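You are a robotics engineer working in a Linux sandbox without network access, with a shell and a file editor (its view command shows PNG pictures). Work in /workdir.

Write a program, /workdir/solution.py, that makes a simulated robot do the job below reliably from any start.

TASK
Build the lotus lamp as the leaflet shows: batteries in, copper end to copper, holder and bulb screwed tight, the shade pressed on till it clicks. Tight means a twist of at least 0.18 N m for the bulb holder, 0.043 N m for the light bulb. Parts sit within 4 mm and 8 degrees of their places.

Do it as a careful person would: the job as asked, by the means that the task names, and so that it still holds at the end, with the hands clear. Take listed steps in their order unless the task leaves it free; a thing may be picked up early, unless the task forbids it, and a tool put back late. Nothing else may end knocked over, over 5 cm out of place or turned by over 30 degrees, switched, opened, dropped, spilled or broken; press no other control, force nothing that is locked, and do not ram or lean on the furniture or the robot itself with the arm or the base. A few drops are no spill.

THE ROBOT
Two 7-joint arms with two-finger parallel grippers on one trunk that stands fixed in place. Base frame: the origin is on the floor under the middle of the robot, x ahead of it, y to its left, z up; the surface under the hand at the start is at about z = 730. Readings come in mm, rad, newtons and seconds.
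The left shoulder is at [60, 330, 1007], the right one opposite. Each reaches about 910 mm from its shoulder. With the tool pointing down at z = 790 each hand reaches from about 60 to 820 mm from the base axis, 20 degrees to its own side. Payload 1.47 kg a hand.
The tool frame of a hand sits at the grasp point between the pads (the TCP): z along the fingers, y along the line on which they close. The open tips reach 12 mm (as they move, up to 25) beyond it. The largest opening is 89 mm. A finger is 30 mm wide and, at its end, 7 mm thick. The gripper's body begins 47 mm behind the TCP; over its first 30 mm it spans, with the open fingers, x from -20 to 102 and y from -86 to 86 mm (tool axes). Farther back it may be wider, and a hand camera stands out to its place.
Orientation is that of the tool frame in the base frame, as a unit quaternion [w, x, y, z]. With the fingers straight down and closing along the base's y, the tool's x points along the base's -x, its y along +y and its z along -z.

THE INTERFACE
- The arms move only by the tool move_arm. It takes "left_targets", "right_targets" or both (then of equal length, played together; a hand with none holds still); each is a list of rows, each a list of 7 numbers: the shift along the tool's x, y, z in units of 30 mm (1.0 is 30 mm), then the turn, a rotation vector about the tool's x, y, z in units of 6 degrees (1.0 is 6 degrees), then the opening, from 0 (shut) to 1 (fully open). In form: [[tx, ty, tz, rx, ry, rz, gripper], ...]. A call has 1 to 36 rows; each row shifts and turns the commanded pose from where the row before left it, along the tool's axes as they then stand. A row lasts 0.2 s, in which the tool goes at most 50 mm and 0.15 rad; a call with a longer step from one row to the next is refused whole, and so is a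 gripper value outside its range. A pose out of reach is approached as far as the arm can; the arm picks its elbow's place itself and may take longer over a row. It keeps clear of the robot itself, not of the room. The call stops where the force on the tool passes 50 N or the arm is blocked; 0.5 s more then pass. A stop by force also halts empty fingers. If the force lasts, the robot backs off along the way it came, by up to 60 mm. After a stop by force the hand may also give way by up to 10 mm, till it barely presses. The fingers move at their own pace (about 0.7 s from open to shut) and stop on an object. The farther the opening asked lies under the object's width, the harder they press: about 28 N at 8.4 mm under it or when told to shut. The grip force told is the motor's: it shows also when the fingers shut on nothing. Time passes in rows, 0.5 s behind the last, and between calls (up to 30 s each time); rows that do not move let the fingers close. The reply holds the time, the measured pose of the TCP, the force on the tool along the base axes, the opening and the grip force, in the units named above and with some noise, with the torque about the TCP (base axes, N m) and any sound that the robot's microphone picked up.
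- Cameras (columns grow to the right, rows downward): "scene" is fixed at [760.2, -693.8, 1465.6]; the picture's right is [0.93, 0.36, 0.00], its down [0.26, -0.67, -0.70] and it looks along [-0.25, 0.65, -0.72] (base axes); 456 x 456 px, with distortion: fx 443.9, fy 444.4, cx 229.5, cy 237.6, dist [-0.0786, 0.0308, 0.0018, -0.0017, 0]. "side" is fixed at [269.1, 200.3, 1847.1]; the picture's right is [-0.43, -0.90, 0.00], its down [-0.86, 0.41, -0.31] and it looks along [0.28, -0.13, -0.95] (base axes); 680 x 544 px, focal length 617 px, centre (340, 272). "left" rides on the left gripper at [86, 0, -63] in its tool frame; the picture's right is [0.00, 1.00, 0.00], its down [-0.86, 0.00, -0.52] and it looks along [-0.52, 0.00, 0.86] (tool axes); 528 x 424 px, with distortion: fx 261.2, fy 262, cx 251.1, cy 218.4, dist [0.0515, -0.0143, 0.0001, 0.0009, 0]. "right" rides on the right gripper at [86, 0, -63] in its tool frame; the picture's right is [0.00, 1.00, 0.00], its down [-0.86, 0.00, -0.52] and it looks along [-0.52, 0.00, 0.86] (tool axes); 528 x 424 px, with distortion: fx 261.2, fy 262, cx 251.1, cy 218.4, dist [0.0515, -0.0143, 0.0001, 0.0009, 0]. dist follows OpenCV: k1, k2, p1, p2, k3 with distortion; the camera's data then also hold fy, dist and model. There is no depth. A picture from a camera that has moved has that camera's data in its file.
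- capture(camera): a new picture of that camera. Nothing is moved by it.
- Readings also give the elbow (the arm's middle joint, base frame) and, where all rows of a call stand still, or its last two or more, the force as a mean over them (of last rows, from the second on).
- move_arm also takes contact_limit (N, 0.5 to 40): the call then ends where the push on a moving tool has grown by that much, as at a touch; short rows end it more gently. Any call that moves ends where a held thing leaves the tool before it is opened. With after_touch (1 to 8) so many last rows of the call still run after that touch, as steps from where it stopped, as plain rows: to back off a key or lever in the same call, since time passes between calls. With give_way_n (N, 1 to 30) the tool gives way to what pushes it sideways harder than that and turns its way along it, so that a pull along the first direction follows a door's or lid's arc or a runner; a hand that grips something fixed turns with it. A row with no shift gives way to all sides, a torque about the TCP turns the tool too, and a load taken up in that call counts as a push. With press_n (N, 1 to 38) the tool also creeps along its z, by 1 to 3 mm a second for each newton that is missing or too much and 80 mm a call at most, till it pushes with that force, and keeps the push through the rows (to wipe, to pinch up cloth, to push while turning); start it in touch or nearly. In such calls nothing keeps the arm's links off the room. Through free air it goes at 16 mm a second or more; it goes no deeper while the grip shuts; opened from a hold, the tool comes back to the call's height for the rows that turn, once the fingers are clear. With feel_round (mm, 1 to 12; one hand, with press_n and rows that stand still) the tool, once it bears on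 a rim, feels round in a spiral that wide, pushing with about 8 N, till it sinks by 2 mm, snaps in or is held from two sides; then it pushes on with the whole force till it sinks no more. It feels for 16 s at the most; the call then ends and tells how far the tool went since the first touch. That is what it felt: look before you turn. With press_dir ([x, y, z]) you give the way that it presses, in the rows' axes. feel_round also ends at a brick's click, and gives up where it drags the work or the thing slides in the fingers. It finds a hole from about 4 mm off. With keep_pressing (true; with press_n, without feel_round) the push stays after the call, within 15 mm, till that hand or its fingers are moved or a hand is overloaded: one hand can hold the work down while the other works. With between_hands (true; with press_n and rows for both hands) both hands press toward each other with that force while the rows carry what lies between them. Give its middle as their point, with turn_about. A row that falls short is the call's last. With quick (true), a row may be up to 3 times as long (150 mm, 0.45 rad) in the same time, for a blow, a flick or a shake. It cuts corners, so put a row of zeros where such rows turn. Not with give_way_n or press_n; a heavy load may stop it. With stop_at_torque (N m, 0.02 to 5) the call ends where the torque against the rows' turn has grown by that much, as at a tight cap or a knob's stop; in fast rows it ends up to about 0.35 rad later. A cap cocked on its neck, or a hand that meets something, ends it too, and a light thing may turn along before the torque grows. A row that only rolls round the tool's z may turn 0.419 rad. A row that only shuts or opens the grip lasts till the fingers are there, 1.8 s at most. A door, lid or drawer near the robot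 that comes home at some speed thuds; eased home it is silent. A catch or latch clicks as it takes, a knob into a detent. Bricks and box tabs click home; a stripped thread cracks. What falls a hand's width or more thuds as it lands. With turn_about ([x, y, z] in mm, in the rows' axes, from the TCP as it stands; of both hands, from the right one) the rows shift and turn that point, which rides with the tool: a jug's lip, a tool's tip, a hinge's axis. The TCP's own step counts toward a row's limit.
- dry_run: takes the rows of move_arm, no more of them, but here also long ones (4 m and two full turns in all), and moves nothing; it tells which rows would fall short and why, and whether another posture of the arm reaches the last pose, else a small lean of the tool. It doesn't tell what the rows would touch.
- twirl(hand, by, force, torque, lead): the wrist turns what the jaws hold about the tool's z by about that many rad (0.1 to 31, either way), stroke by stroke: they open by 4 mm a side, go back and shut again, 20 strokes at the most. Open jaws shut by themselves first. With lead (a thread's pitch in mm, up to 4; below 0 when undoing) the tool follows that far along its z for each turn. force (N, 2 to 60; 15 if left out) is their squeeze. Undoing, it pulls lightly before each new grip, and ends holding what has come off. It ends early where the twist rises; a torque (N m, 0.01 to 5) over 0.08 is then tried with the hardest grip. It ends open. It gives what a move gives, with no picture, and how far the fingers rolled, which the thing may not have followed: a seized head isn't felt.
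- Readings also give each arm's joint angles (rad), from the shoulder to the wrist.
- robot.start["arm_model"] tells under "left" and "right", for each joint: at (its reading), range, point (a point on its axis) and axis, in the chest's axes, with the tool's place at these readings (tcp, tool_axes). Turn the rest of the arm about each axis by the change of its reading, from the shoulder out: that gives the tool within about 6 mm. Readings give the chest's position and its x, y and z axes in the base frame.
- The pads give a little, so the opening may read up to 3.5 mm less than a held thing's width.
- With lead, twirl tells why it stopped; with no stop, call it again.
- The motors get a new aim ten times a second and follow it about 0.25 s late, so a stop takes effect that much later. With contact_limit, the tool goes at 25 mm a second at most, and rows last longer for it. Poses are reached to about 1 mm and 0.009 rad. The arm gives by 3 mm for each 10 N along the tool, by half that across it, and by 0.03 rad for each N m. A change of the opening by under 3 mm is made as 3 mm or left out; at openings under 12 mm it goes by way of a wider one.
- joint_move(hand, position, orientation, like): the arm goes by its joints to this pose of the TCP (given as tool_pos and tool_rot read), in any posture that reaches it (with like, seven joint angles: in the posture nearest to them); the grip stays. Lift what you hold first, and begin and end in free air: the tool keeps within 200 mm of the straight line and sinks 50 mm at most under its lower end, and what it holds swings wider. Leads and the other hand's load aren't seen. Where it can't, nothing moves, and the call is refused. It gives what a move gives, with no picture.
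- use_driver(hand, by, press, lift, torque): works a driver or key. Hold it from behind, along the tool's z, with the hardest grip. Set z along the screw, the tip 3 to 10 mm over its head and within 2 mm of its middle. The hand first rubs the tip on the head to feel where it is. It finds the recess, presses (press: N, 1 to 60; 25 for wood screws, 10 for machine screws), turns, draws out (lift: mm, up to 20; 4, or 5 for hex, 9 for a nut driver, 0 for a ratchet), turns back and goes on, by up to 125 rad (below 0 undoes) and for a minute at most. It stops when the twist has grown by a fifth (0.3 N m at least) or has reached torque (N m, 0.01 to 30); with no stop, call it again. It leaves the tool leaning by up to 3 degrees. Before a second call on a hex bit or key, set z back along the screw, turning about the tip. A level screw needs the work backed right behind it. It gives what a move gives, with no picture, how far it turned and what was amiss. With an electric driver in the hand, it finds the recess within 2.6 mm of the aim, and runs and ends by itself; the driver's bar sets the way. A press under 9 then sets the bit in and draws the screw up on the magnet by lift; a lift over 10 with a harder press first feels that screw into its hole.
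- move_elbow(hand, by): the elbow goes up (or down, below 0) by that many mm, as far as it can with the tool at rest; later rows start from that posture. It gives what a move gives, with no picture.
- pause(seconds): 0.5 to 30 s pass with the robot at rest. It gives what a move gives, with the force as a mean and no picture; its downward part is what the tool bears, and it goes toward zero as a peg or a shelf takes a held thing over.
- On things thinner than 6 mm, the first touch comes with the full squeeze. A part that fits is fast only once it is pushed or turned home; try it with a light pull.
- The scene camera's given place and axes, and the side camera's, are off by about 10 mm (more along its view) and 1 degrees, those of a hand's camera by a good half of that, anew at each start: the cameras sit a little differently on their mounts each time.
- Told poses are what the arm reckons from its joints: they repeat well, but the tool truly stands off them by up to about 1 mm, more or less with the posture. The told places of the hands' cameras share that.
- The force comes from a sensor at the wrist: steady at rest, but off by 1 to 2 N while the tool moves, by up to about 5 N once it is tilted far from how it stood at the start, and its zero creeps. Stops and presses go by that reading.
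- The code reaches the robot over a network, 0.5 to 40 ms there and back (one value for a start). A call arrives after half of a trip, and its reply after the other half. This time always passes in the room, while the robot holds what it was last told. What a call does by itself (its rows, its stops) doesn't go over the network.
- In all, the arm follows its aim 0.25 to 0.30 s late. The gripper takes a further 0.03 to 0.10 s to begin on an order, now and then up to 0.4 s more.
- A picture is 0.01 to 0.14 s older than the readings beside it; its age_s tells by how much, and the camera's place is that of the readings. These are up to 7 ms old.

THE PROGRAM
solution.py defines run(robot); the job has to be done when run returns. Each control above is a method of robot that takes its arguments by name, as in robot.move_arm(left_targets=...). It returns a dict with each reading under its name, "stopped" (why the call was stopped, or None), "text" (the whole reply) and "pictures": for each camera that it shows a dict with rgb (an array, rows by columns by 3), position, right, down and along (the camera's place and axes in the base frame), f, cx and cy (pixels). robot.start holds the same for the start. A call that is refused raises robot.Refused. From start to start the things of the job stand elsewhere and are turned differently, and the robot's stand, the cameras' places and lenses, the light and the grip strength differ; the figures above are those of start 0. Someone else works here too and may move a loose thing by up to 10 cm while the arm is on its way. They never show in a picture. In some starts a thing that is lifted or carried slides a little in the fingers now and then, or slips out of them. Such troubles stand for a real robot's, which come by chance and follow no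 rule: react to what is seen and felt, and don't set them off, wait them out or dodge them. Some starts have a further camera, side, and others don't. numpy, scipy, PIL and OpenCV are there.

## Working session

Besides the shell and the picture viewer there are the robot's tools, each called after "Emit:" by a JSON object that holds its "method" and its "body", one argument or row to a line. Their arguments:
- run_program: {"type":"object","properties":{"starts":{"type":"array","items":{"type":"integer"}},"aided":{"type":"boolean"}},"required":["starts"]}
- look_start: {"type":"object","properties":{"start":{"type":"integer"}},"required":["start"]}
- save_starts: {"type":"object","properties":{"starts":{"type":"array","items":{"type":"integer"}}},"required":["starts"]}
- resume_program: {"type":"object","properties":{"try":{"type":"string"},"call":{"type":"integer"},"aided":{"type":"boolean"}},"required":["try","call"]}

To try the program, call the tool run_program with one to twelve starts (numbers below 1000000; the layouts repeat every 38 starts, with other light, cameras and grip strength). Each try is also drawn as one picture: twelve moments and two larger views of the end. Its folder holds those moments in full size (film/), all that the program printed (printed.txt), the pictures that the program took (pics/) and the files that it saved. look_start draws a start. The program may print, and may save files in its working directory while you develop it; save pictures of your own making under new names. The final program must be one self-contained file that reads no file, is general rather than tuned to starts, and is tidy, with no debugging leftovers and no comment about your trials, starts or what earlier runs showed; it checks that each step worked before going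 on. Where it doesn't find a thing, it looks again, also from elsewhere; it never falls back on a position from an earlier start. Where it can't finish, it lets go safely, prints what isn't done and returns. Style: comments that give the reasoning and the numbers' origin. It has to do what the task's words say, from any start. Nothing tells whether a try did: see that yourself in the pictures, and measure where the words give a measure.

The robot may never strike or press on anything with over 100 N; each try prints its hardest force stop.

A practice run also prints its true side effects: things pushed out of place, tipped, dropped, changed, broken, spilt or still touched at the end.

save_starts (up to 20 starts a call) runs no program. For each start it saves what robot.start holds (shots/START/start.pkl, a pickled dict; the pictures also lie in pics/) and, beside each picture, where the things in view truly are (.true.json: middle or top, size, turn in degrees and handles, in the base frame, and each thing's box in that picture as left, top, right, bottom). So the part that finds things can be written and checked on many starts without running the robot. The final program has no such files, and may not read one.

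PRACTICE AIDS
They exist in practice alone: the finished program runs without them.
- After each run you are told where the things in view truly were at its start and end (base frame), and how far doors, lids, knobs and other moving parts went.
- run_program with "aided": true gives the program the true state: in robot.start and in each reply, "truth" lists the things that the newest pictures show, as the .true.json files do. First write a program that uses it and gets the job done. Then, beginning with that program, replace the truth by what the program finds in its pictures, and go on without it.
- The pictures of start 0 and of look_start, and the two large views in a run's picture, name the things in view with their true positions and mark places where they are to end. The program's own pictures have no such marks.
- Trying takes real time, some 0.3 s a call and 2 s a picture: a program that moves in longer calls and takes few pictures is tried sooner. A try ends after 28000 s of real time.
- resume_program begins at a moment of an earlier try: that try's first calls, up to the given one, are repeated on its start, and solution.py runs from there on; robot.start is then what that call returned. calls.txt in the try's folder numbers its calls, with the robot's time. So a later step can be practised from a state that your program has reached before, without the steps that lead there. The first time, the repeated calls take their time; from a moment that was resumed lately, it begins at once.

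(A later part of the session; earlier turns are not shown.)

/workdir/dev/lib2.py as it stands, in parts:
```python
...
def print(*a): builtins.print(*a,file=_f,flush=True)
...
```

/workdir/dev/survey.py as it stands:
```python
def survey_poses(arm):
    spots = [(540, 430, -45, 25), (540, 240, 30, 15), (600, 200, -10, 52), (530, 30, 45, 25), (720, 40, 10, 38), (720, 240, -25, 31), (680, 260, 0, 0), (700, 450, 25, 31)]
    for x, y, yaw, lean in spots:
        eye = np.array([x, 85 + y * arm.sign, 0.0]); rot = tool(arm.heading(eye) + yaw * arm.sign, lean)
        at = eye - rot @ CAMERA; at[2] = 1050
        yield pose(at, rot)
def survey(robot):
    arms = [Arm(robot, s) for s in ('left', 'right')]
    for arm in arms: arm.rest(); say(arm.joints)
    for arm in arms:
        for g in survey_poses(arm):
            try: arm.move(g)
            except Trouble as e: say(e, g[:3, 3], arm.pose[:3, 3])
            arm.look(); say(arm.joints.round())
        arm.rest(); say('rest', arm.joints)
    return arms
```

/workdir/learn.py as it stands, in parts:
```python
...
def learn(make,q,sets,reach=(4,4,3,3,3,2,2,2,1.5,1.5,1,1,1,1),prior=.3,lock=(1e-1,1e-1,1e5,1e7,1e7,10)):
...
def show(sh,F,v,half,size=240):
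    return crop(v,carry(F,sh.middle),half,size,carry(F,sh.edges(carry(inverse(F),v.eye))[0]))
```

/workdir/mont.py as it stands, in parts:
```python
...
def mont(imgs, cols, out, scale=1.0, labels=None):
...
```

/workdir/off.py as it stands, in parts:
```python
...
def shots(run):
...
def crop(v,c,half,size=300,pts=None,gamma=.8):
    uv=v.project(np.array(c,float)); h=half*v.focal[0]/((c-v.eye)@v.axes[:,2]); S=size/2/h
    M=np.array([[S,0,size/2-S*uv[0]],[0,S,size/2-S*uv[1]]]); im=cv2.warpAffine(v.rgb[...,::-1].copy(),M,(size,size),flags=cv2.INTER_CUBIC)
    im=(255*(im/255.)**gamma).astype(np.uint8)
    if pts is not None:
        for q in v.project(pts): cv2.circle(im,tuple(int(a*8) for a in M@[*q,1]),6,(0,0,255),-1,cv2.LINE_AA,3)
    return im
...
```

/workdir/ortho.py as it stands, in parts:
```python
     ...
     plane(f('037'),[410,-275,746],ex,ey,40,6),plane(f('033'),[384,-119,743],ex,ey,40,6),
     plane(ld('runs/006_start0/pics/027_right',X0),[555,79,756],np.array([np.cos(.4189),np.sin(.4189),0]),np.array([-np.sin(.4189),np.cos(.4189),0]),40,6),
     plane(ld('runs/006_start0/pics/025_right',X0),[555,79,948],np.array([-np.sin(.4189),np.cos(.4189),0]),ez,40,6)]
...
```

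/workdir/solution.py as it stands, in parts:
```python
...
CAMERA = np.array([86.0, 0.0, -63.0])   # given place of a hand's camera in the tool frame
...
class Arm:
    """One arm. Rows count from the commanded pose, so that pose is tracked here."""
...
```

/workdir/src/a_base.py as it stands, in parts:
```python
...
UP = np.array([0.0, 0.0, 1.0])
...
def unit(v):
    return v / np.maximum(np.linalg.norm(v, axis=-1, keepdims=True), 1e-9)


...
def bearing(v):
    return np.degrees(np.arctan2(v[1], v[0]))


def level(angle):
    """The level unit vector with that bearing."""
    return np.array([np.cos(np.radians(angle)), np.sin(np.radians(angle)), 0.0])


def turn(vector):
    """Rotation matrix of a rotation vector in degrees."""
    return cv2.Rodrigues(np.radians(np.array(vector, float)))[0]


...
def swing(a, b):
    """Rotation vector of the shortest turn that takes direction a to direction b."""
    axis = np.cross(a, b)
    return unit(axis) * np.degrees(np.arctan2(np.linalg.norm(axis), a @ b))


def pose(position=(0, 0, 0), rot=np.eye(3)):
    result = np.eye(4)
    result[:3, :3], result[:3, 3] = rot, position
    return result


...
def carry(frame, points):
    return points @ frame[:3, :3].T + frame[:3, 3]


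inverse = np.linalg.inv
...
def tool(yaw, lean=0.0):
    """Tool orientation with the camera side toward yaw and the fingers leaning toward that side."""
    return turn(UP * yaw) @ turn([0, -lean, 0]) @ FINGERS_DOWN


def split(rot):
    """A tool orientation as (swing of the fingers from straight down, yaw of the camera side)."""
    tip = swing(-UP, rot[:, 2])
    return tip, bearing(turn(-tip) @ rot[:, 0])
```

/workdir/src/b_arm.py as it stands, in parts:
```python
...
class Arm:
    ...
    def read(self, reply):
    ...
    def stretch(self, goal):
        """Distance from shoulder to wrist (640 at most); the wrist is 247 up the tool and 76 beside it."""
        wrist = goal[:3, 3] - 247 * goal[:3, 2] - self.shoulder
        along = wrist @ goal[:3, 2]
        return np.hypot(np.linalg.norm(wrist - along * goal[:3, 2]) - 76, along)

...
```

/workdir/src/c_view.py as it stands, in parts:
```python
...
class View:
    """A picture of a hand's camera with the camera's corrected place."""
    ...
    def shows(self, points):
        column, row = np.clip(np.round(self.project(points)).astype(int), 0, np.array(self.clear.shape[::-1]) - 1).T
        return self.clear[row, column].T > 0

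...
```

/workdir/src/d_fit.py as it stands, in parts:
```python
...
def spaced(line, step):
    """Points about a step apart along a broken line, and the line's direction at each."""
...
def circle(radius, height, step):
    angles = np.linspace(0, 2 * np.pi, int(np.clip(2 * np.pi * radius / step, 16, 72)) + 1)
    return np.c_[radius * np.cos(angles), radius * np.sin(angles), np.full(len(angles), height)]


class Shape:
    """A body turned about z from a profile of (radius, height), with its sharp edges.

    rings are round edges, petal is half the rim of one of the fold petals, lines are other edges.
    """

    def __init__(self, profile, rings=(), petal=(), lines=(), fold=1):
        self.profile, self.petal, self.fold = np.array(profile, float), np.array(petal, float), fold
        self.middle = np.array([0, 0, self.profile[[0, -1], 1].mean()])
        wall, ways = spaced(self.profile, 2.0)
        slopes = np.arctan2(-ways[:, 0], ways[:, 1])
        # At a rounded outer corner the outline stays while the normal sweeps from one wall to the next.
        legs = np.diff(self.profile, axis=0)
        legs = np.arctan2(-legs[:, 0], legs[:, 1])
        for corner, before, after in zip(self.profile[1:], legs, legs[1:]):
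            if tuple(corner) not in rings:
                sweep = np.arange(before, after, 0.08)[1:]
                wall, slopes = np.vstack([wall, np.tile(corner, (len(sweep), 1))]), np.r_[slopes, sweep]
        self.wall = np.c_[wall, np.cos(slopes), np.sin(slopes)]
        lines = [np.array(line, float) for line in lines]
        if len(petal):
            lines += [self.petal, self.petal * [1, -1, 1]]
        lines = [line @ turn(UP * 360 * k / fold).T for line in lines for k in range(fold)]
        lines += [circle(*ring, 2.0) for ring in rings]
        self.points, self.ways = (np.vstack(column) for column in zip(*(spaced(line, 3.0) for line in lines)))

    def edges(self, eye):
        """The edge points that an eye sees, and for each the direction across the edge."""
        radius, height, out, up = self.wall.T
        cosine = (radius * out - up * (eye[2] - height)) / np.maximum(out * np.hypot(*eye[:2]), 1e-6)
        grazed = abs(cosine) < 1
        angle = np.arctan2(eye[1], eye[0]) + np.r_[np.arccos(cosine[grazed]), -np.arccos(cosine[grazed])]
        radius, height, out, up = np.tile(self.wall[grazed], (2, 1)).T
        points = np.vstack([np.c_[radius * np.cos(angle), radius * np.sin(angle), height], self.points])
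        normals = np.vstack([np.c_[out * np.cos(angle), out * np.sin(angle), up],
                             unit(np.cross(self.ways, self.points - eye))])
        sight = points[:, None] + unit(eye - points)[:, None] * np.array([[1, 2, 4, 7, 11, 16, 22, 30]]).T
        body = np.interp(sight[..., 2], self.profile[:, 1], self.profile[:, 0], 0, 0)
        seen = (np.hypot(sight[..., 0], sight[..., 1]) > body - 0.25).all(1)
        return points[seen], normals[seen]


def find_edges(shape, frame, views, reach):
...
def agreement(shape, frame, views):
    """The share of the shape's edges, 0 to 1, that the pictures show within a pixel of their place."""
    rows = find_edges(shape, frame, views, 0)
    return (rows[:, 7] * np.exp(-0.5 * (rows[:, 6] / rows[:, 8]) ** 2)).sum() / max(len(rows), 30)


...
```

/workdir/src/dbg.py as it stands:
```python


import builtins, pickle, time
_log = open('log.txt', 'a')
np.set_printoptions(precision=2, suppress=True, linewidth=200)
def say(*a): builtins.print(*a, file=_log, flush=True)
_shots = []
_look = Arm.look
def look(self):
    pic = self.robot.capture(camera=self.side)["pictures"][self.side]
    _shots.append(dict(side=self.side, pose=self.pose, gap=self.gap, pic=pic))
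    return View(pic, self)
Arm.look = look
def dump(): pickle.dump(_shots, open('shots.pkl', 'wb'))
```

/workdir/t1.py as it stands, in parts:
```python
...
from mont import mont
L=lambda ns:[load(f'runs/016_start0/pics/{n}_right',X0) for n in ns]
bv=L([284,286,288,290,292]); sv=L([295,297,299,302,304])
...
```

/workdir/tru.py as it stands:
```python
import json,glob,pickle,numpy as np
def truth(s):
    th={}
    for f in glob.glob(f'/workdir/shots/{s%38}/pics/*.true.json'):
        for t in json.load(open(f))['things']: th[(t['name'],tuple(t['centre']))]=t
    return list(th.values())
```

View /workdir/tmp/a.png

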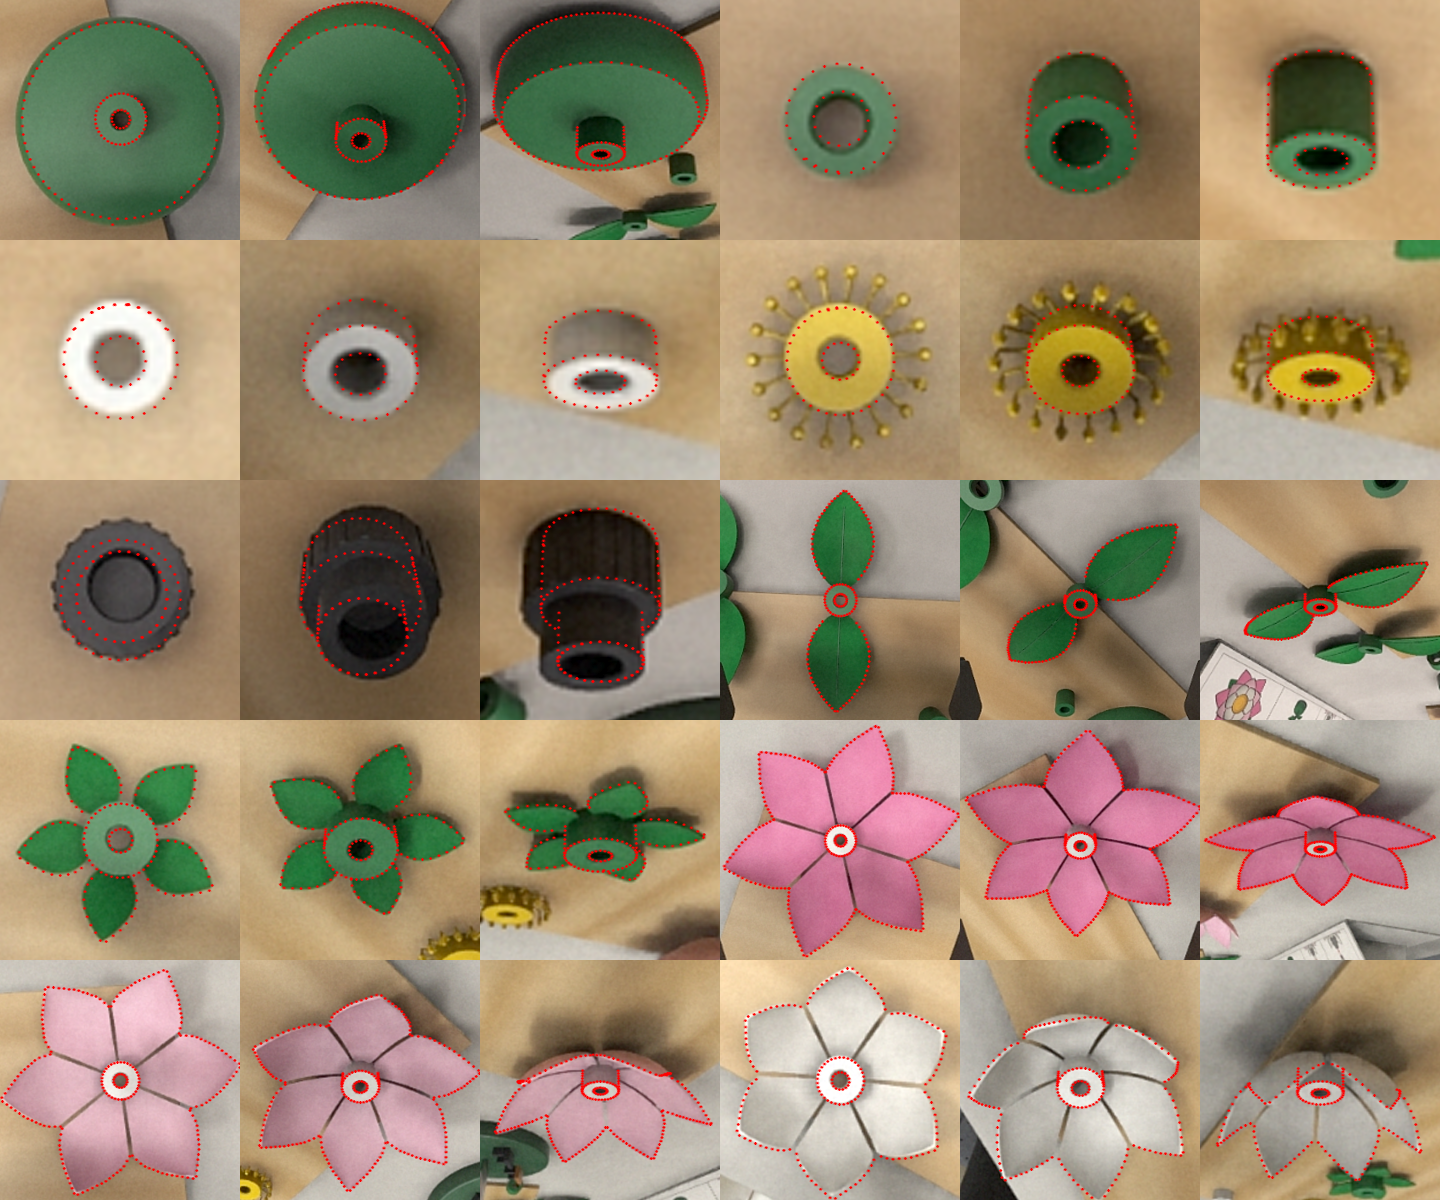

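```bash
cd /workdir && cat > t5.py <<'E'
from learn import *
V,cal=shots('022_start0')
def holder(q):
    p=[(q[0],0),(q[0],q[1]),(q[2],q[1]+.01),(q[2],q[3])]; return Shape(p,[p[0],p[1],p[3],(q[4],q[3])])
vs=[v for v in V if v.name=='holder']; q=[16,19,11.2,33,7.5]
F=fit(holder(q),pose([535,-82,736]),vs,6,(20,20,.1,.1,.1,1)); sets=[[vs,F]]
q=learn(holder,q,sets,(2,2,1.5,1.5,1,1,1)); print(q,sets[0][1][:3,3],agreement(holder(q),sets[0][1],vs))
ims=[show(holder(q),sets[0][1],v,28) for v in (vs[0],vs[3],vs[-1])]
def batt(q):
    p=[(q[0],-25),(q[0],q[1])]; return Shape(p,[p[0],p[1],(q[0],q[2])])
vs=[v for v in V if v.name=='battery']; q=[7,24,11]
F=fit(batt(q),pose([397,-182,743],turn(swing(UP,level(12)))),vs,4); sets=[[vs,F]]
q=learn(batt,q,sets,(2,2,1.5,1.5,1,1,1),lock=[.1]*3+[10]*3); print(q,sets[0][1][:3,2:],agreement(batt(q),sets[0][1],vs))
ims+=[show(batt(q),sets[0][1],v,32) for v in (vs[0],vs[3],vs[-1])]
mont(ims,6,'tmp/a.png')
A={}
for s in ('left','right'):
    a=Arm.__new__(Arm); a.sign=1 if s=='left' else -1; a.shoulder=np.array([60,330*a.sign,1007.]); A[s]=a
need=[]
for s in range(38):
    for t in truth(s):
        if t['name']=='leaf pair':
            c=np.array(t['centre']); best=(99,)
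            for a in A.values():
                for yaw in (t['yaw'],t['yaw']+180):
                    for lean in range(0,41,2):
                        for roll in range(-40,41,1):
                            R=turn(UP*yaw)@turn([roll,0,0])@tool(0,lean); p=np.r_[c[:2],741]-25*R[:,2]
                            if a.stretch(pose(p,R))<636: best=min(best,(abs(roll),lean,a.sign))
            if best[:2]!=(0,0): need.append((s,best,round(t['tilt'])))
print(need)
E
time python3 t5.py; ls runs/016_start0/pics | tail -40 | tr '\n' ' '
```

```text
[16.11 19.07 11.99 32.85  7.25] [537.74 -84.03 736.04] 0.8016517165838575
[ 6.62 23.02  9.19] [[   0.98  397.28]
 [   0.2  -182.37]
 [   0.01  743.61]] 0.8977399479596545
[(1, (0, 26, 1), 0), (5, (0, 12, -1), 0), (6, (0, 26, 1), 19), (7, (0, 4, -1), 22), (10, (0, 18, 1), 0), (12, (0, 2, -1), 21), (13, (1, 40, 1), 22), (14, (0, 6, -1), 10), (23, (0, 26, 1), 0), (24, (0, 20, -1), 0), (27, (0, 30, -1), 0), (33, (0, 10, -1), 21), (34, (0, 8, -1), 0), (35, (6, 16, -1), 0), (37, (4, 0, -1), 22)]
284_right.json 284_right.png 286_right.json 286_right.png 288_right.json 288_right.png 290_right.json 290_right.png 292_right.json 292_right.png 295_right.json 295_right.png 297_right.json 297_right.png 299_right.json 299_right.png 302_right.json 302_right.png 304_right.json 304_right.png 308_right.json 308_right.png 310_right.json 310_right.png 312_right.json 312_right.png 314_right.json 314_right.png 
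real	0m20.298s
user	0m20.244s
sys	0m0.200s
```

View /workdir/tmp/a.png

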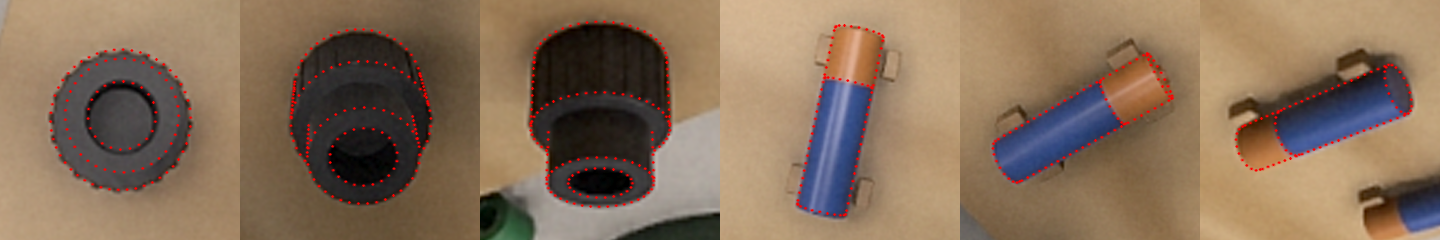

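```bash
cd /workdir && python3 - <<'E'
s=open('src/d_fit.py').read()
a=s.index('class Shape:'); b=s.index('        self.profile, self.petal')
s=s[:a]+'''def box_edges(low, high):
    """Rows of point and the normals of the two faces that meet there, along the edges of a box."""
    corners, rows = np.array([low, high], float), []
    for axis, i, j in itertools.product(range(3), (0, 1), (0, 1)):
        first, second = (axis + 1) % 3, (axis + 2) % 3
        ends = corners.copy()
        ends[:, first], ends[:, second] = corners[i, first], corners[j, second]
        rows += [[point, (2 * i - 1) * np.eye(3)[first], (2 * j - 1) * np.eye(3)[second]]
                 for point in spaced(ends, 2.5)[0]]
    return np.array(rows)


class Shape:
    """A body turned about z from a profile of (radius, height), with what stands out from it.

    rings are its sharp round edges; petal is half the rim of one of its fold petals;
    blocks are boxes on it, each there four times, mirrored in x and y.
    """

    def __init__(self, profile, rings, petal=(), fold=1, blocks=()):
'''+s[b:]
a=s.index('        lines = [np.array(line, float)'); b=s.index('        lines += [circle')
s=s[:a]+'''        self.blocks = [np.sort(np.array(block) * [x, y, 1], axis=0)
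                       for block in blocks for x in (1, -1) for y in (1, -1)]
        self.creases = np.vstack([np.zeros((0, 3, 3))] + [box_edges(*block) for block in self.blocks])
        lines = [self.petal * [1, side, 1] @ turn(UP * 360 * k / fold).T
                 for k in range(fold) for side in (1, -1) if len(petal)]
'''+s[b:]
a=s.index('        points = np.vstack([np.c_[radius'); b=s.index('        sight =')
s=s[:a]+'''        facing = (self.creases[:, 1:] * (eye - self.creases[:, :1])).sum(2) > 0
        outline = self.creases[facing[:, 0] != facing[:, 1]]
        sharp = np.vstack([self.points, outline[:, 0]])
        ways = np.vstack([self.ways, np.cross(outline[:, 1], outline[:, 2])])
        points = np.vstack([np.c_[radius * np.cos(angle), radius * np.sin(angle), height], sharp])
        normals = np.vstack([np.c_[out * np.cos(angle), out * np.sin(angle), up], unit(np.cross(ways, sharp - eye))])
'''+s[b:]
s=s.replace('''        seen = (np.hypot(sight[..., 0], sight[..., 1]) > body - 0.25).all(1)
''','''        seen = (np.hypot(sight[..., 0], sight[..., 1]) > body - 0.25).all(1)
        for low, high in self.blocks:
            seen &= ~((sight > low + 0.05) & (sight < high - 0.05)).all(2).any(1)
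''')
s=s.replace("        body = np.interp(sight[..., 2], self.profile[:, 1], self.profile[:, 0], 0, 0)","        body = np.interp(sight[..., 2] + 0.02, self.profile[:, 1], self.profile[:, 0], 0, 0)")
open('src/d_fit.py','w').write(s)
E
cat > t6.py <<'E'
from learn import *
import json
X0=np.array([-2.293,4.602,7.982,0.698,0.541,-0.063])
def load(f):
    c=json.load(open(f+'.json')); c['rgb']=cv2.imread(f+'.png')[...,::-1].copy()
    told=pose(c['position'],np.array([c['right'],c['down'],c['along']]).T)
    hand=told@inverse(pose(CAMERA,turn([0,-31,0])@turn(UP*90)))
    return View(c,types.SimpleNamespace(pose=hand,gap=88.8,mount=X0))
vs=[load(f'runs/016_start0/pics/{n}_right') for n in (308,310,312,314)]+[load('runs/006_start0/pics/027_right')]
def foot(q):
    p=[(q[0],0),(q[0],q[1]),(q[2],14),(4,14.01),(4,q[3])]
    return Shape(p,[p[0],p[2],p[-1]],blocks=[[(q[4],25-q[5],14),(q[6],25+q[5],q[7])],[(q[8],25+q[9],14),(q[4],25+q[10],q[11])],[(q[8],25-q[10],14),(q[4],25-q[9],q[11])]])
q=[60,12,58,228, 25.5,10,28.5,26.5, 16,7.5,10,23]
sets=[[vs,pose([555.3,78.8,730],turn(UP*24))]]
q=learn(foot,q,sets,(2,2,2,1.5,1.5,1,1,1,1,1)); F=sets[0][1]; print(q,F[:3,3],bearing(F[:3,0]),agreement(foot(q),F,vs))
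sh=foot(q)
ims=[crop(v,F[:3,3]+UP*20,66,400,carry(F,sh.edges(carry(inverse(F),v.eye))[0])) for v in vs[1:]]+[crop(v,F[:3,3]+UP*20,66,400) for v in vs[1:]]
mont(ims,4,'tmp/a.png')
E
time python3 t6.py
```

```text
[ 59.51  12.9   58.75 226.97  24.87  10.54  29.43  20.19  15.62   7.41  10.2   23.35] [556.64  78.81 730.  ] 24.401119359381667 0.37933765632454874
real	0m3.171s
user	0m3.273s
sys	0m0.060s
```

View /workdir/tmp/a.png

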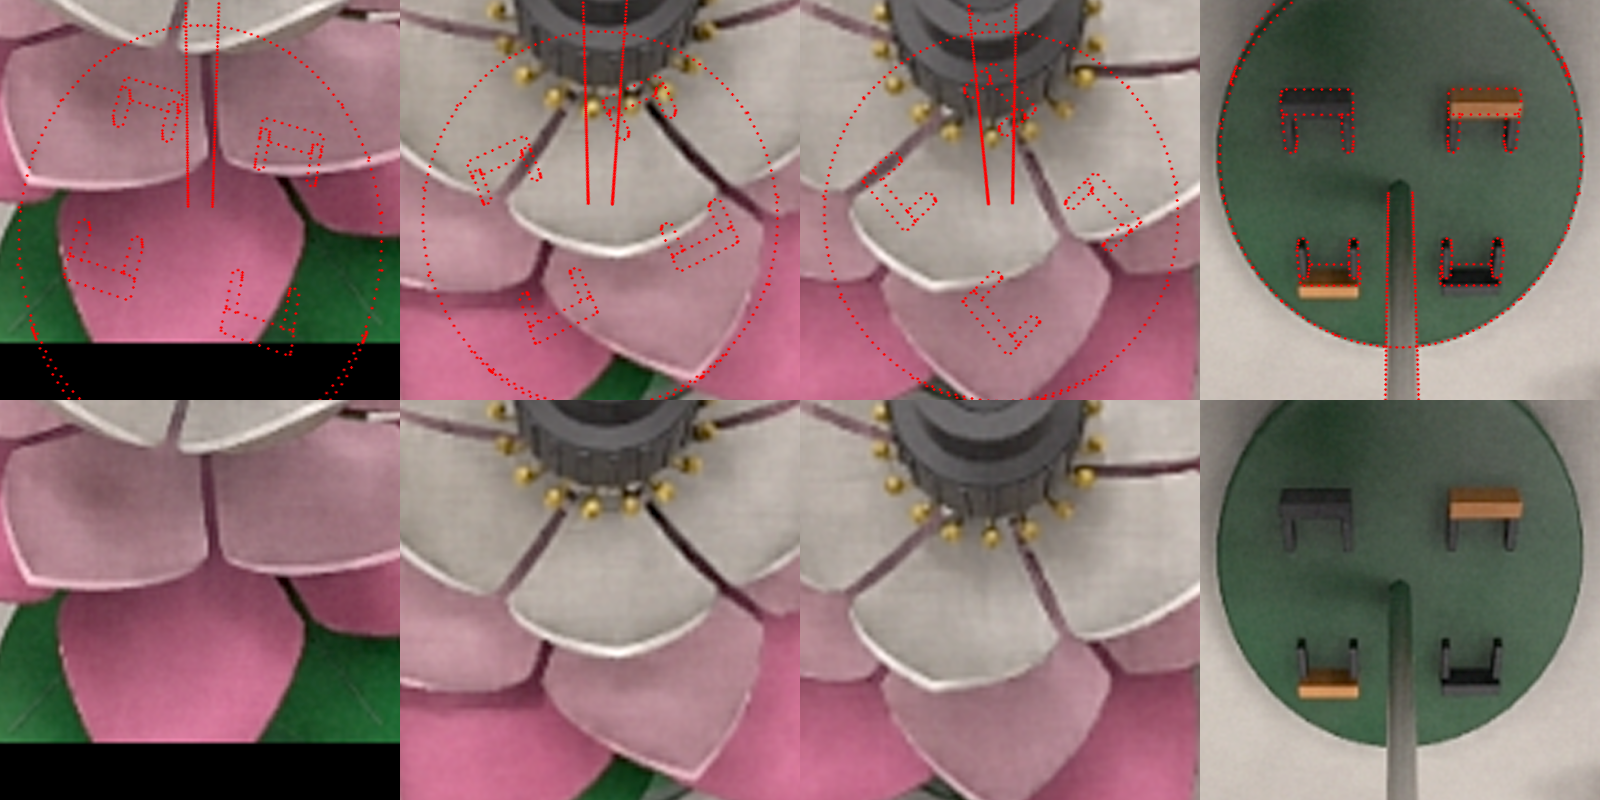

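```bash
cd /workdir && cat > t6.py <<'E'
from learn import *
import json
X0=np.array([-2.293,4.602,7.982,0.698,0.541,-0.063])
def load(f):
    c=json.load(open(f+'.json')); c['rgb']=cv2.imread(f+'.png')[...,::-1].copy()
    told=pose(c['position'],np.array([c['right'],c['down'],c['along']]).T)
    hand=told@inverse(pose(CAMERA,turn([0,-31,0])@turn(UP*90)))
    return View(c,types.SimpleNamespace(pose=hand,gap=88.8,mount=X0))
c=np.array([555,79,750.])
vs=[load(f[:-4]) for f in sorted(glob.glob('runs/00[56]_start0/pics/*_right.png')) if '/000' not in f]
V,cal=shots('022_start0'); vs+=[v for v in V if v.side=='right']
vs=[v for v in vs if v.shows(c+circle(40,0,20)).all() and np.linalg.norm(v.eye-c)<330]
print([(round(np.linalg.norm(v.eye-c)),round(v.eye[2])) for v in vs])
def foot(q):
    p=[(q[0],0),(q[0],q[1]),(q[2],14),(4,14.01),(4,q[3])]
    return Shape(p,[p[0],p[2],p[-1]],blocks=[[(q[4],25-q[5],14),(q[6],25+q[5],q[7])],[(q[8],25+q[9],14),(q[4],25+q[10],q[11])],[(q[8],25-q[10],14),(q[4],25-q[9],q[11])]])
q=[60,12,58,228, 25.5,10,28.5,26.5, 16,7.5,10,23]
sets=[[vs,pose([555.3,78.8,730],turn(UP*24))]]
q=learn(foot,q,sets,(2,2,2,1.5,1.5,1,1,1,1,1)); F=sets[0][1]; print(q,F[:3,3],bearing(F[:3,0]),agreement(foot(q),F,vs))
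sh=foot(q); vs.sort(key=lambda v:np.linalg.norm(v.eye-c))
ims=[crop(v,F[:3,3]+UP*20,66,400,carry(F,sh.edges(carry(inverse(F),v.eye))[0])) for v in vs[:4]]
mont(ims,4,'tmp/a.png')
E
time python3 t6.py
```

```text
[(170, 832), (200, 902), (273, 976), (275, 1001), (282, 891)]
[ 59.61  12.43  58.94 226.93  25.95  10.22  29.75  26.51  15.48   7.61  10.25  21.63] [556.27  78.82 730.  ] 24.334458392179002 0.7776847007221676
real	0m4.502s
user	0m4.314s
sys	0m0.320s
```

View /workdir/tmp/a.png

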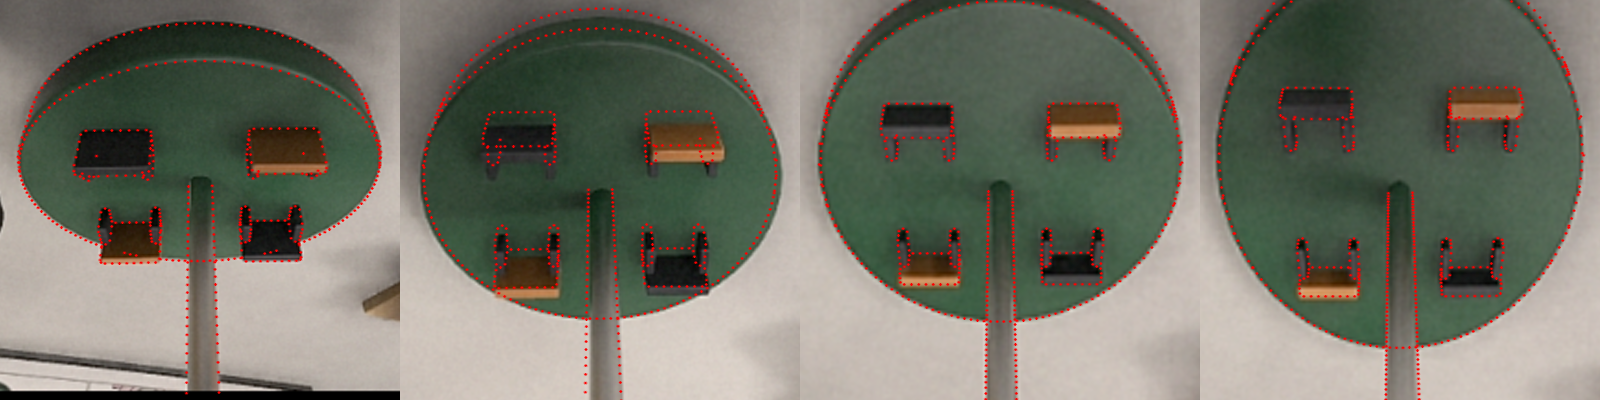

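```bash
cd /workdir && python3 - <<'E'
from tru import *
for s in range(38):
    print(s,[(t['name'].split()[0][:4]+t['name'].split()[-1][:2],round(t['tilt'])) for t in truth(s) if t['tilt']>3 and t['name']!='battery'],end='; ')
E
cat > dev/s3.py <<'E'
def run(robot):
    survey(robot); dump()
E
cat src/a_base.py src/b_arm.py src/c_view.py src/dbg.py dev/survey.py dev/s3.py > solution.py
```

```text
0 [('leafpa', 11), ('stemsl', 90)]; 1 [('stamcr', 10)]; 2 [('spacsp', 35)]; 3 [('footco', 6), ('mediti', 19)]; 4 [('footco', 4), ('stemsl', 90), ('stemsl', 90), ('spacsp', 46)]; 5 [('footco', 4)]; 6 [('footco', 5), ('stemsl', 90), ('leafpa', 19)]; 7 [('footco', 5), ('leafpa', 22)]; 8 [('footco', 5), ('stemsl', 28), ('mediti', 20), ('spacsp', 31)]; 9 [('footco', 5), ('stemsl', 90), ('spacsp', 30), ('stamcr', 17)]; 10 []; 11 []; 12 [('stemsl', 90), ('leafpa', 21)]; 13 [('footco', 5), ('leafpa', 22), ('stemsl', 90)]; 14 [('footco', 5), ('leafpa', 10)]; 15 [('stamcr', 13)]; 16 [('footco', 5), ('stemsl', 90)]; 17 [('footco', 4)]; 18 [('footco', 5), ('stemsl', 90), ('leafpa', 10)]; 19 [('footco', 6), ('stemsl', 26)]; 20 [('footco', 4), ('spacsp', 38)]; 21 [('mediti', 6)]; 22 []; 23 [('spacsp', 36), ('stamcr', 13)]; 24 [('footco', 4)]; 25 [('leafpa', 12), ('stemsl', 90), ('stemsl', 90)]; 26 [('stemsl', 90)]; 27 [('stemsl', 90), ('largti', 11)]; 28 [('footco', 5)]; 29 [('stemsl', 90)]; 30 [('footco', 4), ('leafpa', 21)]; 31 [('stamcr', 15)]; 32 [('footco', 5), ('stemsl', 90), ('leafpa', 10)]; 33 [('footco', 6), ('leafpa', 21), ('mediti', 18)]; 34 [('footco', 5)]; 35 [('footco', 5), ('stemsl', 26)]; 36 [('footco', 6)]; 37 [('leafpa', 22), ('spacsp', 41)]; 
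```

Emit:
{"method": "run_program", "body": {
  "starts": [42,46,47,51,61,71,75,39]
}}

```text
start 42: the program ran to its end; ended at 55 s after 40 calls; force stops 0; side effects: none; picture: runs/023_start42/film.png
truly, at the start (base frame, mm): lamp foot middle [442.0, 151.0, 844.0], turned 88.0 degrees; battery middle [340.0, -19.0, 743.0], turned -90.0 degrees; battery middle [340.0, -84.0, 743.0], turned -90.0 degrees; foot cover middle [592.0, -310.0, 754.0], turned -176.0 degrees; stem sleeve middle [449.0, -337.0, 738.0], turned 18.0 degrees; leaf pair middle [607.0, 5.0, 743.0], turned 143.0 degrees; stem sleeve middle [263.0, -64.0, 738.0], turned 73.0 degrees; leaf pair middle [500.0, -70.0, 743.0], turned -90.0 degrees; stem sleeve middle [414.0, -160.0, 744.0], turned 27.0 degrees; calyx middle [378.0, 409.0, 743.0], turned -93.0 degrees; large petal tier middle [469.0, 584.0, 752.0], turned -114.0 degrees; spacer middle [309.0, 392.0, 740.0], turned -107.0 degrees; medium petal tier middle [572.0, 322.0, 757.0], turned -119.0 degrees; spacer middle [381.0, 272.0, 739.0], turned 171.0 degrees; small petal tier middle [314.0, 595.0, 758.0], turned 178.0 degrees; stamen crown middle [287.0, 487.0, 741.0], turned -3.0 degrees
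truly, at the end (base frame, mm): lamp foot middle [442.0, 151.0, 844.0], turned 88.0 degrees; battery middle [340.0, -19.0, 743.0], turned -90.0 degrees; battery middle [340.0, -84.0, 743.0], turned -90.0 degrees; foot cover middle [592.0, -310.0, 754.0], turned -176.0 degrees; stem sleeve middle [449.0, -337.0, 738.0], turned 18.0 degrees; leaf pair middle [607.0, 5.0, 743.0], turned 143.0 degrees; stem sleeve middle [263.0, -64.0, 738.0], turned 73.0 degrees; leaf pair middle [500.0, -70.0, 743.0], turned -90.0 degrees; stem sleeve middle [414.0, -160.0, 744.0], turned 27.0 degrees; calyx middle [378.0, 409.0, 743.0], turned -93.0 degrees; large petal tier middle [469.0, 584.0, 752.0], turned -114.0 degrees; spacer middle [309.0, 392.0, 740.0], turned -107.0 degrees; medium petal tier middle [572.0, 322.0, 757.0], turned -119.0 degrees; spacer middle [381.0, 272.0, 739.0], turned 171.0 degrees; small petal tier middle [314.0, 595.0, 758.0], turned 178.0 degrees; stamen crown middle [287.0, 487.0, 741.0], turned -3.0 degrees

start 46: the program ran to its end; ended at 55 s after 40 calls; force stops 0; side effects: none; picture: runs/023_start46/film.png
truly, at the start (base frame, mm): lamp foot middle [520.0, 156.0, 844.0], turned 56.0 degrees; battery middle [440.0, -19.0, 743.0], turned -90.0 degrees; battery middle [440.0, -84.0, 743.0], turned -90.0 degrees; foot cover middle [668.0, -320.0, 754.0], turned -56.0 degrees; stem sleeve middle [521.0, -196.0, 744.0], turned 165.0 degrees; leaf pair middle [693.0, -41.0, 743.0], turned -81.0 degrees; stem sleeve middle [382.0, 17.0, 741.0], turned -116.0 degrees; leaf pair middle [559.0, 3.0, 743.0], turned -26.0 degrees; stem sleeve middle [438.0, -123.0, 744.0], turned -125.0 degrees; calyx middle [484.0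, 392.0, 743.0], turned -81.0 degrees; large petal tier middle [623.0, 567.0, 752.0], turned -133.0 degrees; spacer middle [560.0, 426.0, 740.0], turned 129.0 degrees; medium petal tier middle [724.0, 335.0, 753.0], turned -80.0 degrees; spacer middle [604.0, 287.0, 738.0], turned -29.0 degrees; small petal tier middle [424.0, 574.0, 758.0], turned -31.0 degrees; stamen crown middle [383.0, 468.0, 741.0], turned -9.0 degrees
truly, at the end (base frame, mm): lamp foot middle [520.0, 156.0, 844.0], turned 56.0 degrees; battery middle [440.0, -19.0, 743.0], turned -90.0 degrees; battery middle [440.0, -84.0, 743.0], turned -90.0 degrees; foot cover middle [668.0, -320.0, 754.0], turned -56.0 degrees; stem sleeve middle [521.0, -196.0, 744.0], turned 165.0 degrees; leaf pair middle [693.0, -41.0, 743.0], turned -81.0 degrees; stem sleeve middle [382.0, 17.0, 741.0], turned -116.0 degrees; leaf pair middle [559.0, 3.0, 743.0], turned -26.0 degrees; stem sleeve middle [438.0, -123.0, 744.0], turned -125.0 degrees; calyx middle [484.0, 392.0, 743.0], turned -81.0 degrees; large petal tier middle [623.0, 567.0, 752.0], turned -133.0 degrees; spacer middle [560.0, 426.0, 740.0], turned 129.0 degrees; medium petal tier middle [724.0, 335.0, 753.0], turned -80.0 degrees; spacer middle [604.0, 287.0, 738.0], turned -29.0 degrees; small petal tier middle [424.0, 574.0, 758.0], turned -31.0 degrees; stamen crown middle [383.0, 468.0, 741.0], turned -9.0 degrees

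start 47: the program ran to its end; ended at 55 s after 40 calls; force stops 0; side effects: none; picture: runs/023_start47/film.png
truly, at the start (base frame, mm): lamp foot middle [426.0, 52.0, 844.0], turned -168.0 degrees; battery middle [351.0, -139.0, 743.0], turned -91.0 degrees; battery middle [350.0, -204.0, 743.0], turned -91.0 degrees; foot cover middle [603.0, -409.0, 754.0], turned -58.0 degrees; stem sleeve middle [461.0, -74.0, 738.0], turned 97.0 degrees; leaf pair middle [611.0, -117.0, 743.0], turned -103.0 degrees; stem sleeve middle [331.0, -245.0, 744.0], turned -32.0 degrees; leaf pair middle [511.0, -192.0, 743.0], turned -91.0 degrees; stem sleeve middle [383.0, -84.0, 738.0], turned 2.0 degrees; calyx middle [331.0, 289.0, 743.0], turned -158.0 degrees; large petal tier middle [594.0, 409.0, 752.0], turned 167.0 degrees; spacer middle [461.0, 430.0, 740.0], turned 5.0 degrees; medium petal tier middle [588.0, 218.0, 757.0], turned -173.0 degrees; spacer middle [343.0, 502.0, 738.0], turned 13.0 degrees; small petal tier middle [378.0, 432.0, 758.0], turned -90.0 degrees; stamen crown middle [480.0, 162.0, 740.0], turned 173.0 degrees
truly, at the end (base frame, mm): lamp foot middle [426.0, 52.0, 844.0], turned -168.0 degrees; battery middle [351.0, -139.0, 743.0], turned -91.0 degrees; battery middle [350.0, -204.0, 743.0], turned -91.0 degrees; foot cover middle [603.0, -409.0, 754.0], turned -58.0 degrees; stem sleeve middle [461.0, -74.0, 738.0], turned 97.0 degrees; leaf pair middle [611.0, -117.0, 743.0], turned -103.0 degrees; stem sleeve middle [331.0, -245.0, 744.0], turned -32.0 degrees; leaf pair middle [511.0, -192.0, 743.0], turned -91.0 degrees; stem sleeve middle [383.0, -84.0, 738.0], turned 2.0 degrees; calyx middle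 [331.0, 289.0, 743.0], turned -158.0 degrees; large petal tier middle [594.0, 409.0, 752.0], turned 167.0 degrees; spacer middle [461.0, 430.0, 740.0], turned 5.0 degrees; medium petal tier middle [588.0, 218.0, 757.0], turned -173.0 degrees; spacer middle [343.0, 502.0, 738.0], turned 13.0 degrees; small petal tier middle [378.0, 432.0, 758.0], turned -90.0 degrees; stamen crown middle [480.0, 162.0, 740.0], turned 173.0 degrees

start 51: the program ran to its end; ended at 56 s after 40 calls; force stops 0; side effects: none; picture: runs/023_start51/film.png
truly, at the start (base frame, mm): lamp foot middle [617.0, 90.0, 844.0], turned -144.0 degrees; battery middle [494.0, -78.0, 743.0], turned -88.0 degrees; battery middle [496.0, -143.0, 743.0], turned -88.0 degrees; foot cover middle [761.0, -337.0, 754.0], turned 125.0 degrees; stem sleeve middle [552.0, -221.0, 744.0], turned 44.0 degrees; leaf pair middle [771.0, -74.0, 741.0], turned 106.0 degrees; stem sleeve middle [546.0, -384.0, 738.0], turned 174.0 degrees; leaf pair middle [655.0, -124.0, 743.0], turned -88.0 degrees; stem sleeve middle [427.0, -217.0, 738.0], turned -139.0 degrees; calyx middle [552.0, 349.0, 743.0], turned -87.0 degrees; large petal tier middle [666.0, 515.0, 752.0], turned 69.0 degrees; spacer middle [714.0, 387.0, 740.0], turned 2.0 degrees; medium petal tier middle [726.0, 293.0, 757.0], turned 1.0 degrees; spacer middle [632.0, 266.0, 740.0], turned 142.0 degrees; small petal tier middle [502.0, 480.0, 758.0], turned -87.0 degrees; stamen crown middle [580.0, 261.0, 741.0], turned 0.0 degrees
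truly, at the end (base frame, mm): lamp foot middle [617.0, 90.0, 844.0], turned -144.0 degrees; battery middle [494.0, -78.0, 743.0], turned -88.0 degrees; battery middle [496.0, -143.0, 743.0], turned -88.0 degrees; foot cover middle [761.0, -337.0, 754.0], turned 125.0 degrees; stem sleeve middle [552.0, -221.0, 744.0], turned 44.0 degrees; leaf pair middle [771.0, -74.0, 741.0], turned 106.0 degrees; stem sleeve middle [546.0, -384.0, 738.0], turned 174.0 degrees; leaf pair middle [655.0, -124.0, 743.0], turned -88.0 degrees; stem sleeve middle [427.0, -217.0, 738.0], turned -139.0 degrees; calyx middle [552.0, 349.0, 743.0], turned -87.0 degrees; large petal tier middle [666.0, 515.0, 752.0], turned 69.0 degrees; spacer middle [714.0, 387.0, 740.0], turned 2.0 degrees; medium petal tier middle [726.0, 293.0, 757.0], turned 1.0 degrees; spacer middle [632.0, 266.0, 740.0], turned 142.0 degrees; small petal tier middle [502.0, 480.0, 758.0], turned -87.0 degrees; stamen crown middle [580.0, 261.0, 741.0], turned 0.0 degrees

start 61: the program ran to its end; ended at 55 s after 40 calls; force stops 0; side effects: none; picture: runs/023_start61/film.png
truly, at the start (base frame, mm): lamp foot middle [584.0, 175.0, 844.0], turned -47.0 degrees; battery middle [503.0, 29.0, 743.0], turned -89.0 degrees; battery middle [504.0, -36.0, 743.0], turned -89.0 degrees; foot cover middle [682.0, -257.0, 756.0], turned -176.0 degrees; stem sleeve middle [686.0, -128.0, 744.0], turned -10.0 degrees; leaf pair middle [769.0, -62.0, 743.0], turned -50.0 degrees; stem sleeve middle [565.0, -248.0, 744.0], turned -131.0 degrees; leaf pair middle [663.0, -20.0, 743.0], turned -89.0 degrees; stem sleeve middle [558.0, -62.0, 744.0], turned -55.0 degrees; calyx middle [552.0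, 454.0, 743.0], turned -93.0 degrees; large petal tier middle [737.0, 544.0, 752.0], turned -68.0 degrees; spacer middle [599.0, 601.0, 740.0], turned -133.0 degrees; medium petal tier middle [649.0, 335.0, 757.0], turned 178.0 degrees; spacer middle [589.0, 656.0, 739.0], turned 158.0 degrees; small petal tier middle [500.0, 627.0, 758.0], turned -172.0 degrees; stamen crown middle [431.0, 333.0, 739.0], turned 125.0 degrees
truly, at the end (base frame, mm): lamp foot middle [584.0, 175.0, 844.0], turned -47.0 degrees; battery middle [503.0, 29.0, 743.0], turned -89.0 degrees; battery middle [504.0, -36.0, 743.0], turned -89.0 degrees; foot cover middle [682.0, -257.0, 756.0], turned -176.0 degrees; stem sleeve middle [686.0, -128.0, 744.0], turned -10.0 degrees; leaf pair middle [769.0, -62.0, 743.0], turned -50.0 degrees; stem sleeve middle [565.0, -248.0, 744.0], turned -131.0 degrees; leaf pair middle [663.0, -20.0, 743.0], turned -89.0 degrees; stem sleeve middle [558.0, -62.0, 744.0], turned -55.0 degrees; calyx middle [552.0, 454.0, 743.0], turned -93.0 degrees; large petal tier middle [737.0, 544.0, 752.0], turned -68.0 degrees; spacer middle [599.0, 601.0, 740.0], turned -133.0 degrees; medium petal tier middle [649.0, 335.0, 757.0], turned 178.0 degrees; spacer middle [589.0, 656.0, 739.0], turned 158.0 degrees; small petal tier middle [500.0, 627.0, 758.0], turned -172.0 degrees; stamen crown middle [431.0, 333.0, 739.0], turned 125.0 degrees

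start 71: the program ran to its end; ended at 55 s after 40 calls; force stops 0; side effects: none; picture: runs/023_start71/film.png
truly, at the start (base frame, mm): lamp foot middle [556.0, 61.0, 844.0], turned 138.0 degrees; battery middle [490.0, -119.0, 743.0], turned -90.0 degrees; battery middle [490.0, -184.0, 743.0], turned -90.0 degrees; foot cover middle [628.0, -413.0, 756.0], turned 167.0 degrees; stem sleeve middle [496.0, -309.0, 744.0], turned 6.0 degrees; leaf pair middle [770.0, -174.0, 741.0], turned -53.0 degrees; stem sleeve middle [427.0, -307.0, 738.0], turned 127.0 degrees; leaf pair middle [638.0, -297.0, 743.0], turned -2.0 degrees; stem sleeve middle [574.0, -188.0, 744.0], turned -79.0 degrees; calyx middle [545.0, 302.0, 743.0], turned -90.0 degrees; large petal tier middle [670.0, 494.0, 752.0], turned 53.0 degrees; spacer middle [617.0, 295.0, 740.0], turned -30.0 degrees; medium petal tier middle [775.0, 186.0, 753.0], turned 151.0 degrees; spacer middle [604.0, 177.0, 740.0], turned 162.0 degrees; small petal tier middle [501.0, 402.0, 758.0], turned 82.0 degrees; stamen crown middle [462.0, 261.0, 741.0], turned 2.0 degrees
truly, at the end (base frame, mm): lamp foot middle [556.0, 61.0, 844.0], turned 138.0 degrees; battery middle [490.0, -119.0, 743.0], turned -90.0 degrees; battery middle [490.0, -184.0, 743.0], turned -90.0 degrees; foot cover middle [628.0, -413.0, 756.0], turned 167.0 degrees; stem sleeve middle [496.0, -309.0, 744.0], turned 6.0 degrees; leaf pair middle [770.0, -174.0, 741.0], turned -53.0 degrees; stem sleeve middle [427.0, -307.0, 738.0], turned 127.0 degrees; leaf pair middle [638.0, -297.0, 743.0], turned -2.0 degrees; stem sleeve middle [574.0, -188.0, 744.0], turned -79.0 degrees; calyx middle [545.0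, 302.0, 743.0], turned -90.0 degrees; large petal tier middle [670.0, 494.0, 752.0], turned 53.0 degrees; spacer middle [617.0, 295.0, 740.0], turned -30.0 degrees; medium petal tier middle [775.0, 186.0, 753.0], turned 151.0 degrees; spacer middle [604.0, 177.0, 740.0], turned 162.0 degrees; small petal tier middle [501.0, 402.0, 758.0], turned 82.0 degrees; stamen crown middle [462.0, 261.0, 741.0], turned 2.0 degrees

start 75: the program ran to its end; ended at 55 s after 40 calls; force stops 0; side effects: none; picture: runs/023_start75/film.png
truly, at the start (base frame, mm): lamp foot middle [626.0, 19.0, 844.0], turned -82.0 degrees; battery middle [490.0, -169.0, 743.0], turned -90.0 degrees; battery middle [490.0, -234.0, 743.0], turned -90.0 degrees; foot cover middle [719.0, -353.0, 756.0], turned -7.0 degrees; stem sleeve middle [458.0, -370.0, 744.0], turned -35.0 degrees; leaf pair middle [768.0, -156.0, 741.0], turned 101.0 degrees; stem sleeve middle [429.0, -143.0, 738.0], turned -41.0 degrees; leaf pair middle [647.0, -189.0, 743.0], turned 95.0 degrees; stem sleeve middle [426.0, -185.0, 738.0], turned -140.0 degrees; calyx middle [599.0, 256.0, 743.0], turned 2.0 degrees; large petal tier middle [673.0, 428.0, 752.0], turned 84.0 degrees; spacer middle [467.0, 287.0, 740.0], turned -40.0 degrees; medium petal tier middle [758.0, 222.0, 757.0], turned 103.0 degrees; spacer middle [491.0, 116.0, 739.0], turned 119.0 degrees; small petal tier middle [496.0, 434.0, 758.0], turned 4.0 degrees; stamen crown middle [616.0, 164.0, 741.0], turned -75.0 degrees
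truly, at the end (base frame, mm): lamp foot middle [626.0, 19.0, 844.0], turned -82.0 degrees; battery middle [490.0, -169.0, 743.0], turned -90.0 degrees; battery middle [490.0, -234.0, 743.0], turned -90.0 degrees; foot cover middle [719.0, -353.0, 756.0], turned -7.0 degrees; stem sleeve middle [458.0, -370.0, 744.0], turned -35.0 degrees; leaf pair middle [768.0, -156.0, 741.0], turned 101.0 degrees; stem sleeve middle [429.0, -143.0, 738.0], turned -41.0 degrees; leaf pair middle [647.0, -189.0, 743.0], turned 95.0 degrees; stem sleeve middle [426.0, -185.0, 738.0], turned -140.0 degrees; calyx middle [599.0, 256.0, 743.0], turned 2.0 degrees; large petal tier middle [673.0, 428.0, 752.0], turned 84.0 degrees; spacer middle [467.0, 287.0, 740.0], turned -40.0 degrees; medium petal tier middle [758.0, 222.0, 757.0], turned 103.0 degrees; spacer middle [491.0, 116.0, 739.0], turned 119.0 degrees; small petal tier middle [496.0, 434.0, 758.0], turned 4.0 degrees; stamen crown middle [616.0, 164.0, 741.0], turned -75.0 degrees

start 39: the program ran to its end; ended at 55 s after 40 calls; force stops 0; side effects: none; picture: runs/023_start39/film.png
truly, at the start (base frame, mm): lamp foot middle [589.0, 160.0, 844.0], turned 88.0 degrees; battery middle [528.0, 7.0, 743.0], turned -92.0 degrees; battery middle [527.0, -58.0, 743.0], turned -92.0 degrees; foot cover middle [737.0, -210.0, 756.0], turned 180.0 degrees; stem sleeve middle [628.0, -13.0, 744.0], turned 23.0 degrees; leaf pair middle [768.0, -58.0, 743.0], turned 124.0 degrees; stem sleeve middle [546.0, -250.0, 744.0], turned -107.0 degrees; leaf pair middle [687.0, -49.0, 743.0], turned -92.0 degrees; stem sleeve middle [617.0, -278.0, 744.0], turned -152.0 degrees; calyx middle [567.0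, 393.0, 743.0], turned -87.0 degrees; large petal tier middle [766.0, 549.0, 752.0], turned -176.0 degrees; spacer middle [612.0, 579.0, 740.0], turned 82.0 degrees; medium petal tier middle [710.0, 340.0, 757.0], turned -87.0 degrees; spacer middle [556.0, 293.0, 740.0], turned -55.0 degrees; small petal tier middle [521.0, 538.0, 758.0], turned -114.0 degrees; stamen crown middle [455.0, 261.0, 738.0], turned 102.0 degrees
truly, at the end (base frame, mm): lamp foot middle [589.0, 160.0, 844.0], turned 88.0 degrees; battery middle [528.0, 7.0, 743.0], turned -92.0 degrees; battery middle [527.0, -58.0, 743.0], turned -92.0 degrees; foot cover middle [737.0, -210.0, 756.0], turned 180.0 degrees; stem sleeve middle [628.0, -13.0, 744.0], turned 23.0 degrees; leaf pair middle [768.0, -58.0, 743.0], turned 124.0 degrees; stem sleeve middle [546.0, -250.0, 744.0], turned -107.0 degrees; leaf pair middle [687.0, -49.0, 743.0], turned -92.0 degrees; stem sleeve middle [617.0, -278.0, 744.0], turned -152.0 degrees; calyx middle [567.0, 393.0, 743.0], turned -87.0 degrees; large petal tier middle [766.0, 549.0, 752.0], turned -176.0 degrees; spacer middle [612.0, 579.0, 740.0], turned 82.0 degrees; medium petal tier middle [710.0, 340.0, 757.0], turned -87.0 degrees; spacer middle [556.0, 293.0, 740.0], turned -55.0 degrees; small petal tier middle [521.0, 538.0, 758.0], turned -114.0 degrees; stamen crown middle [455.0, 261.0, 738.0], turned 102.0 degrees
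```

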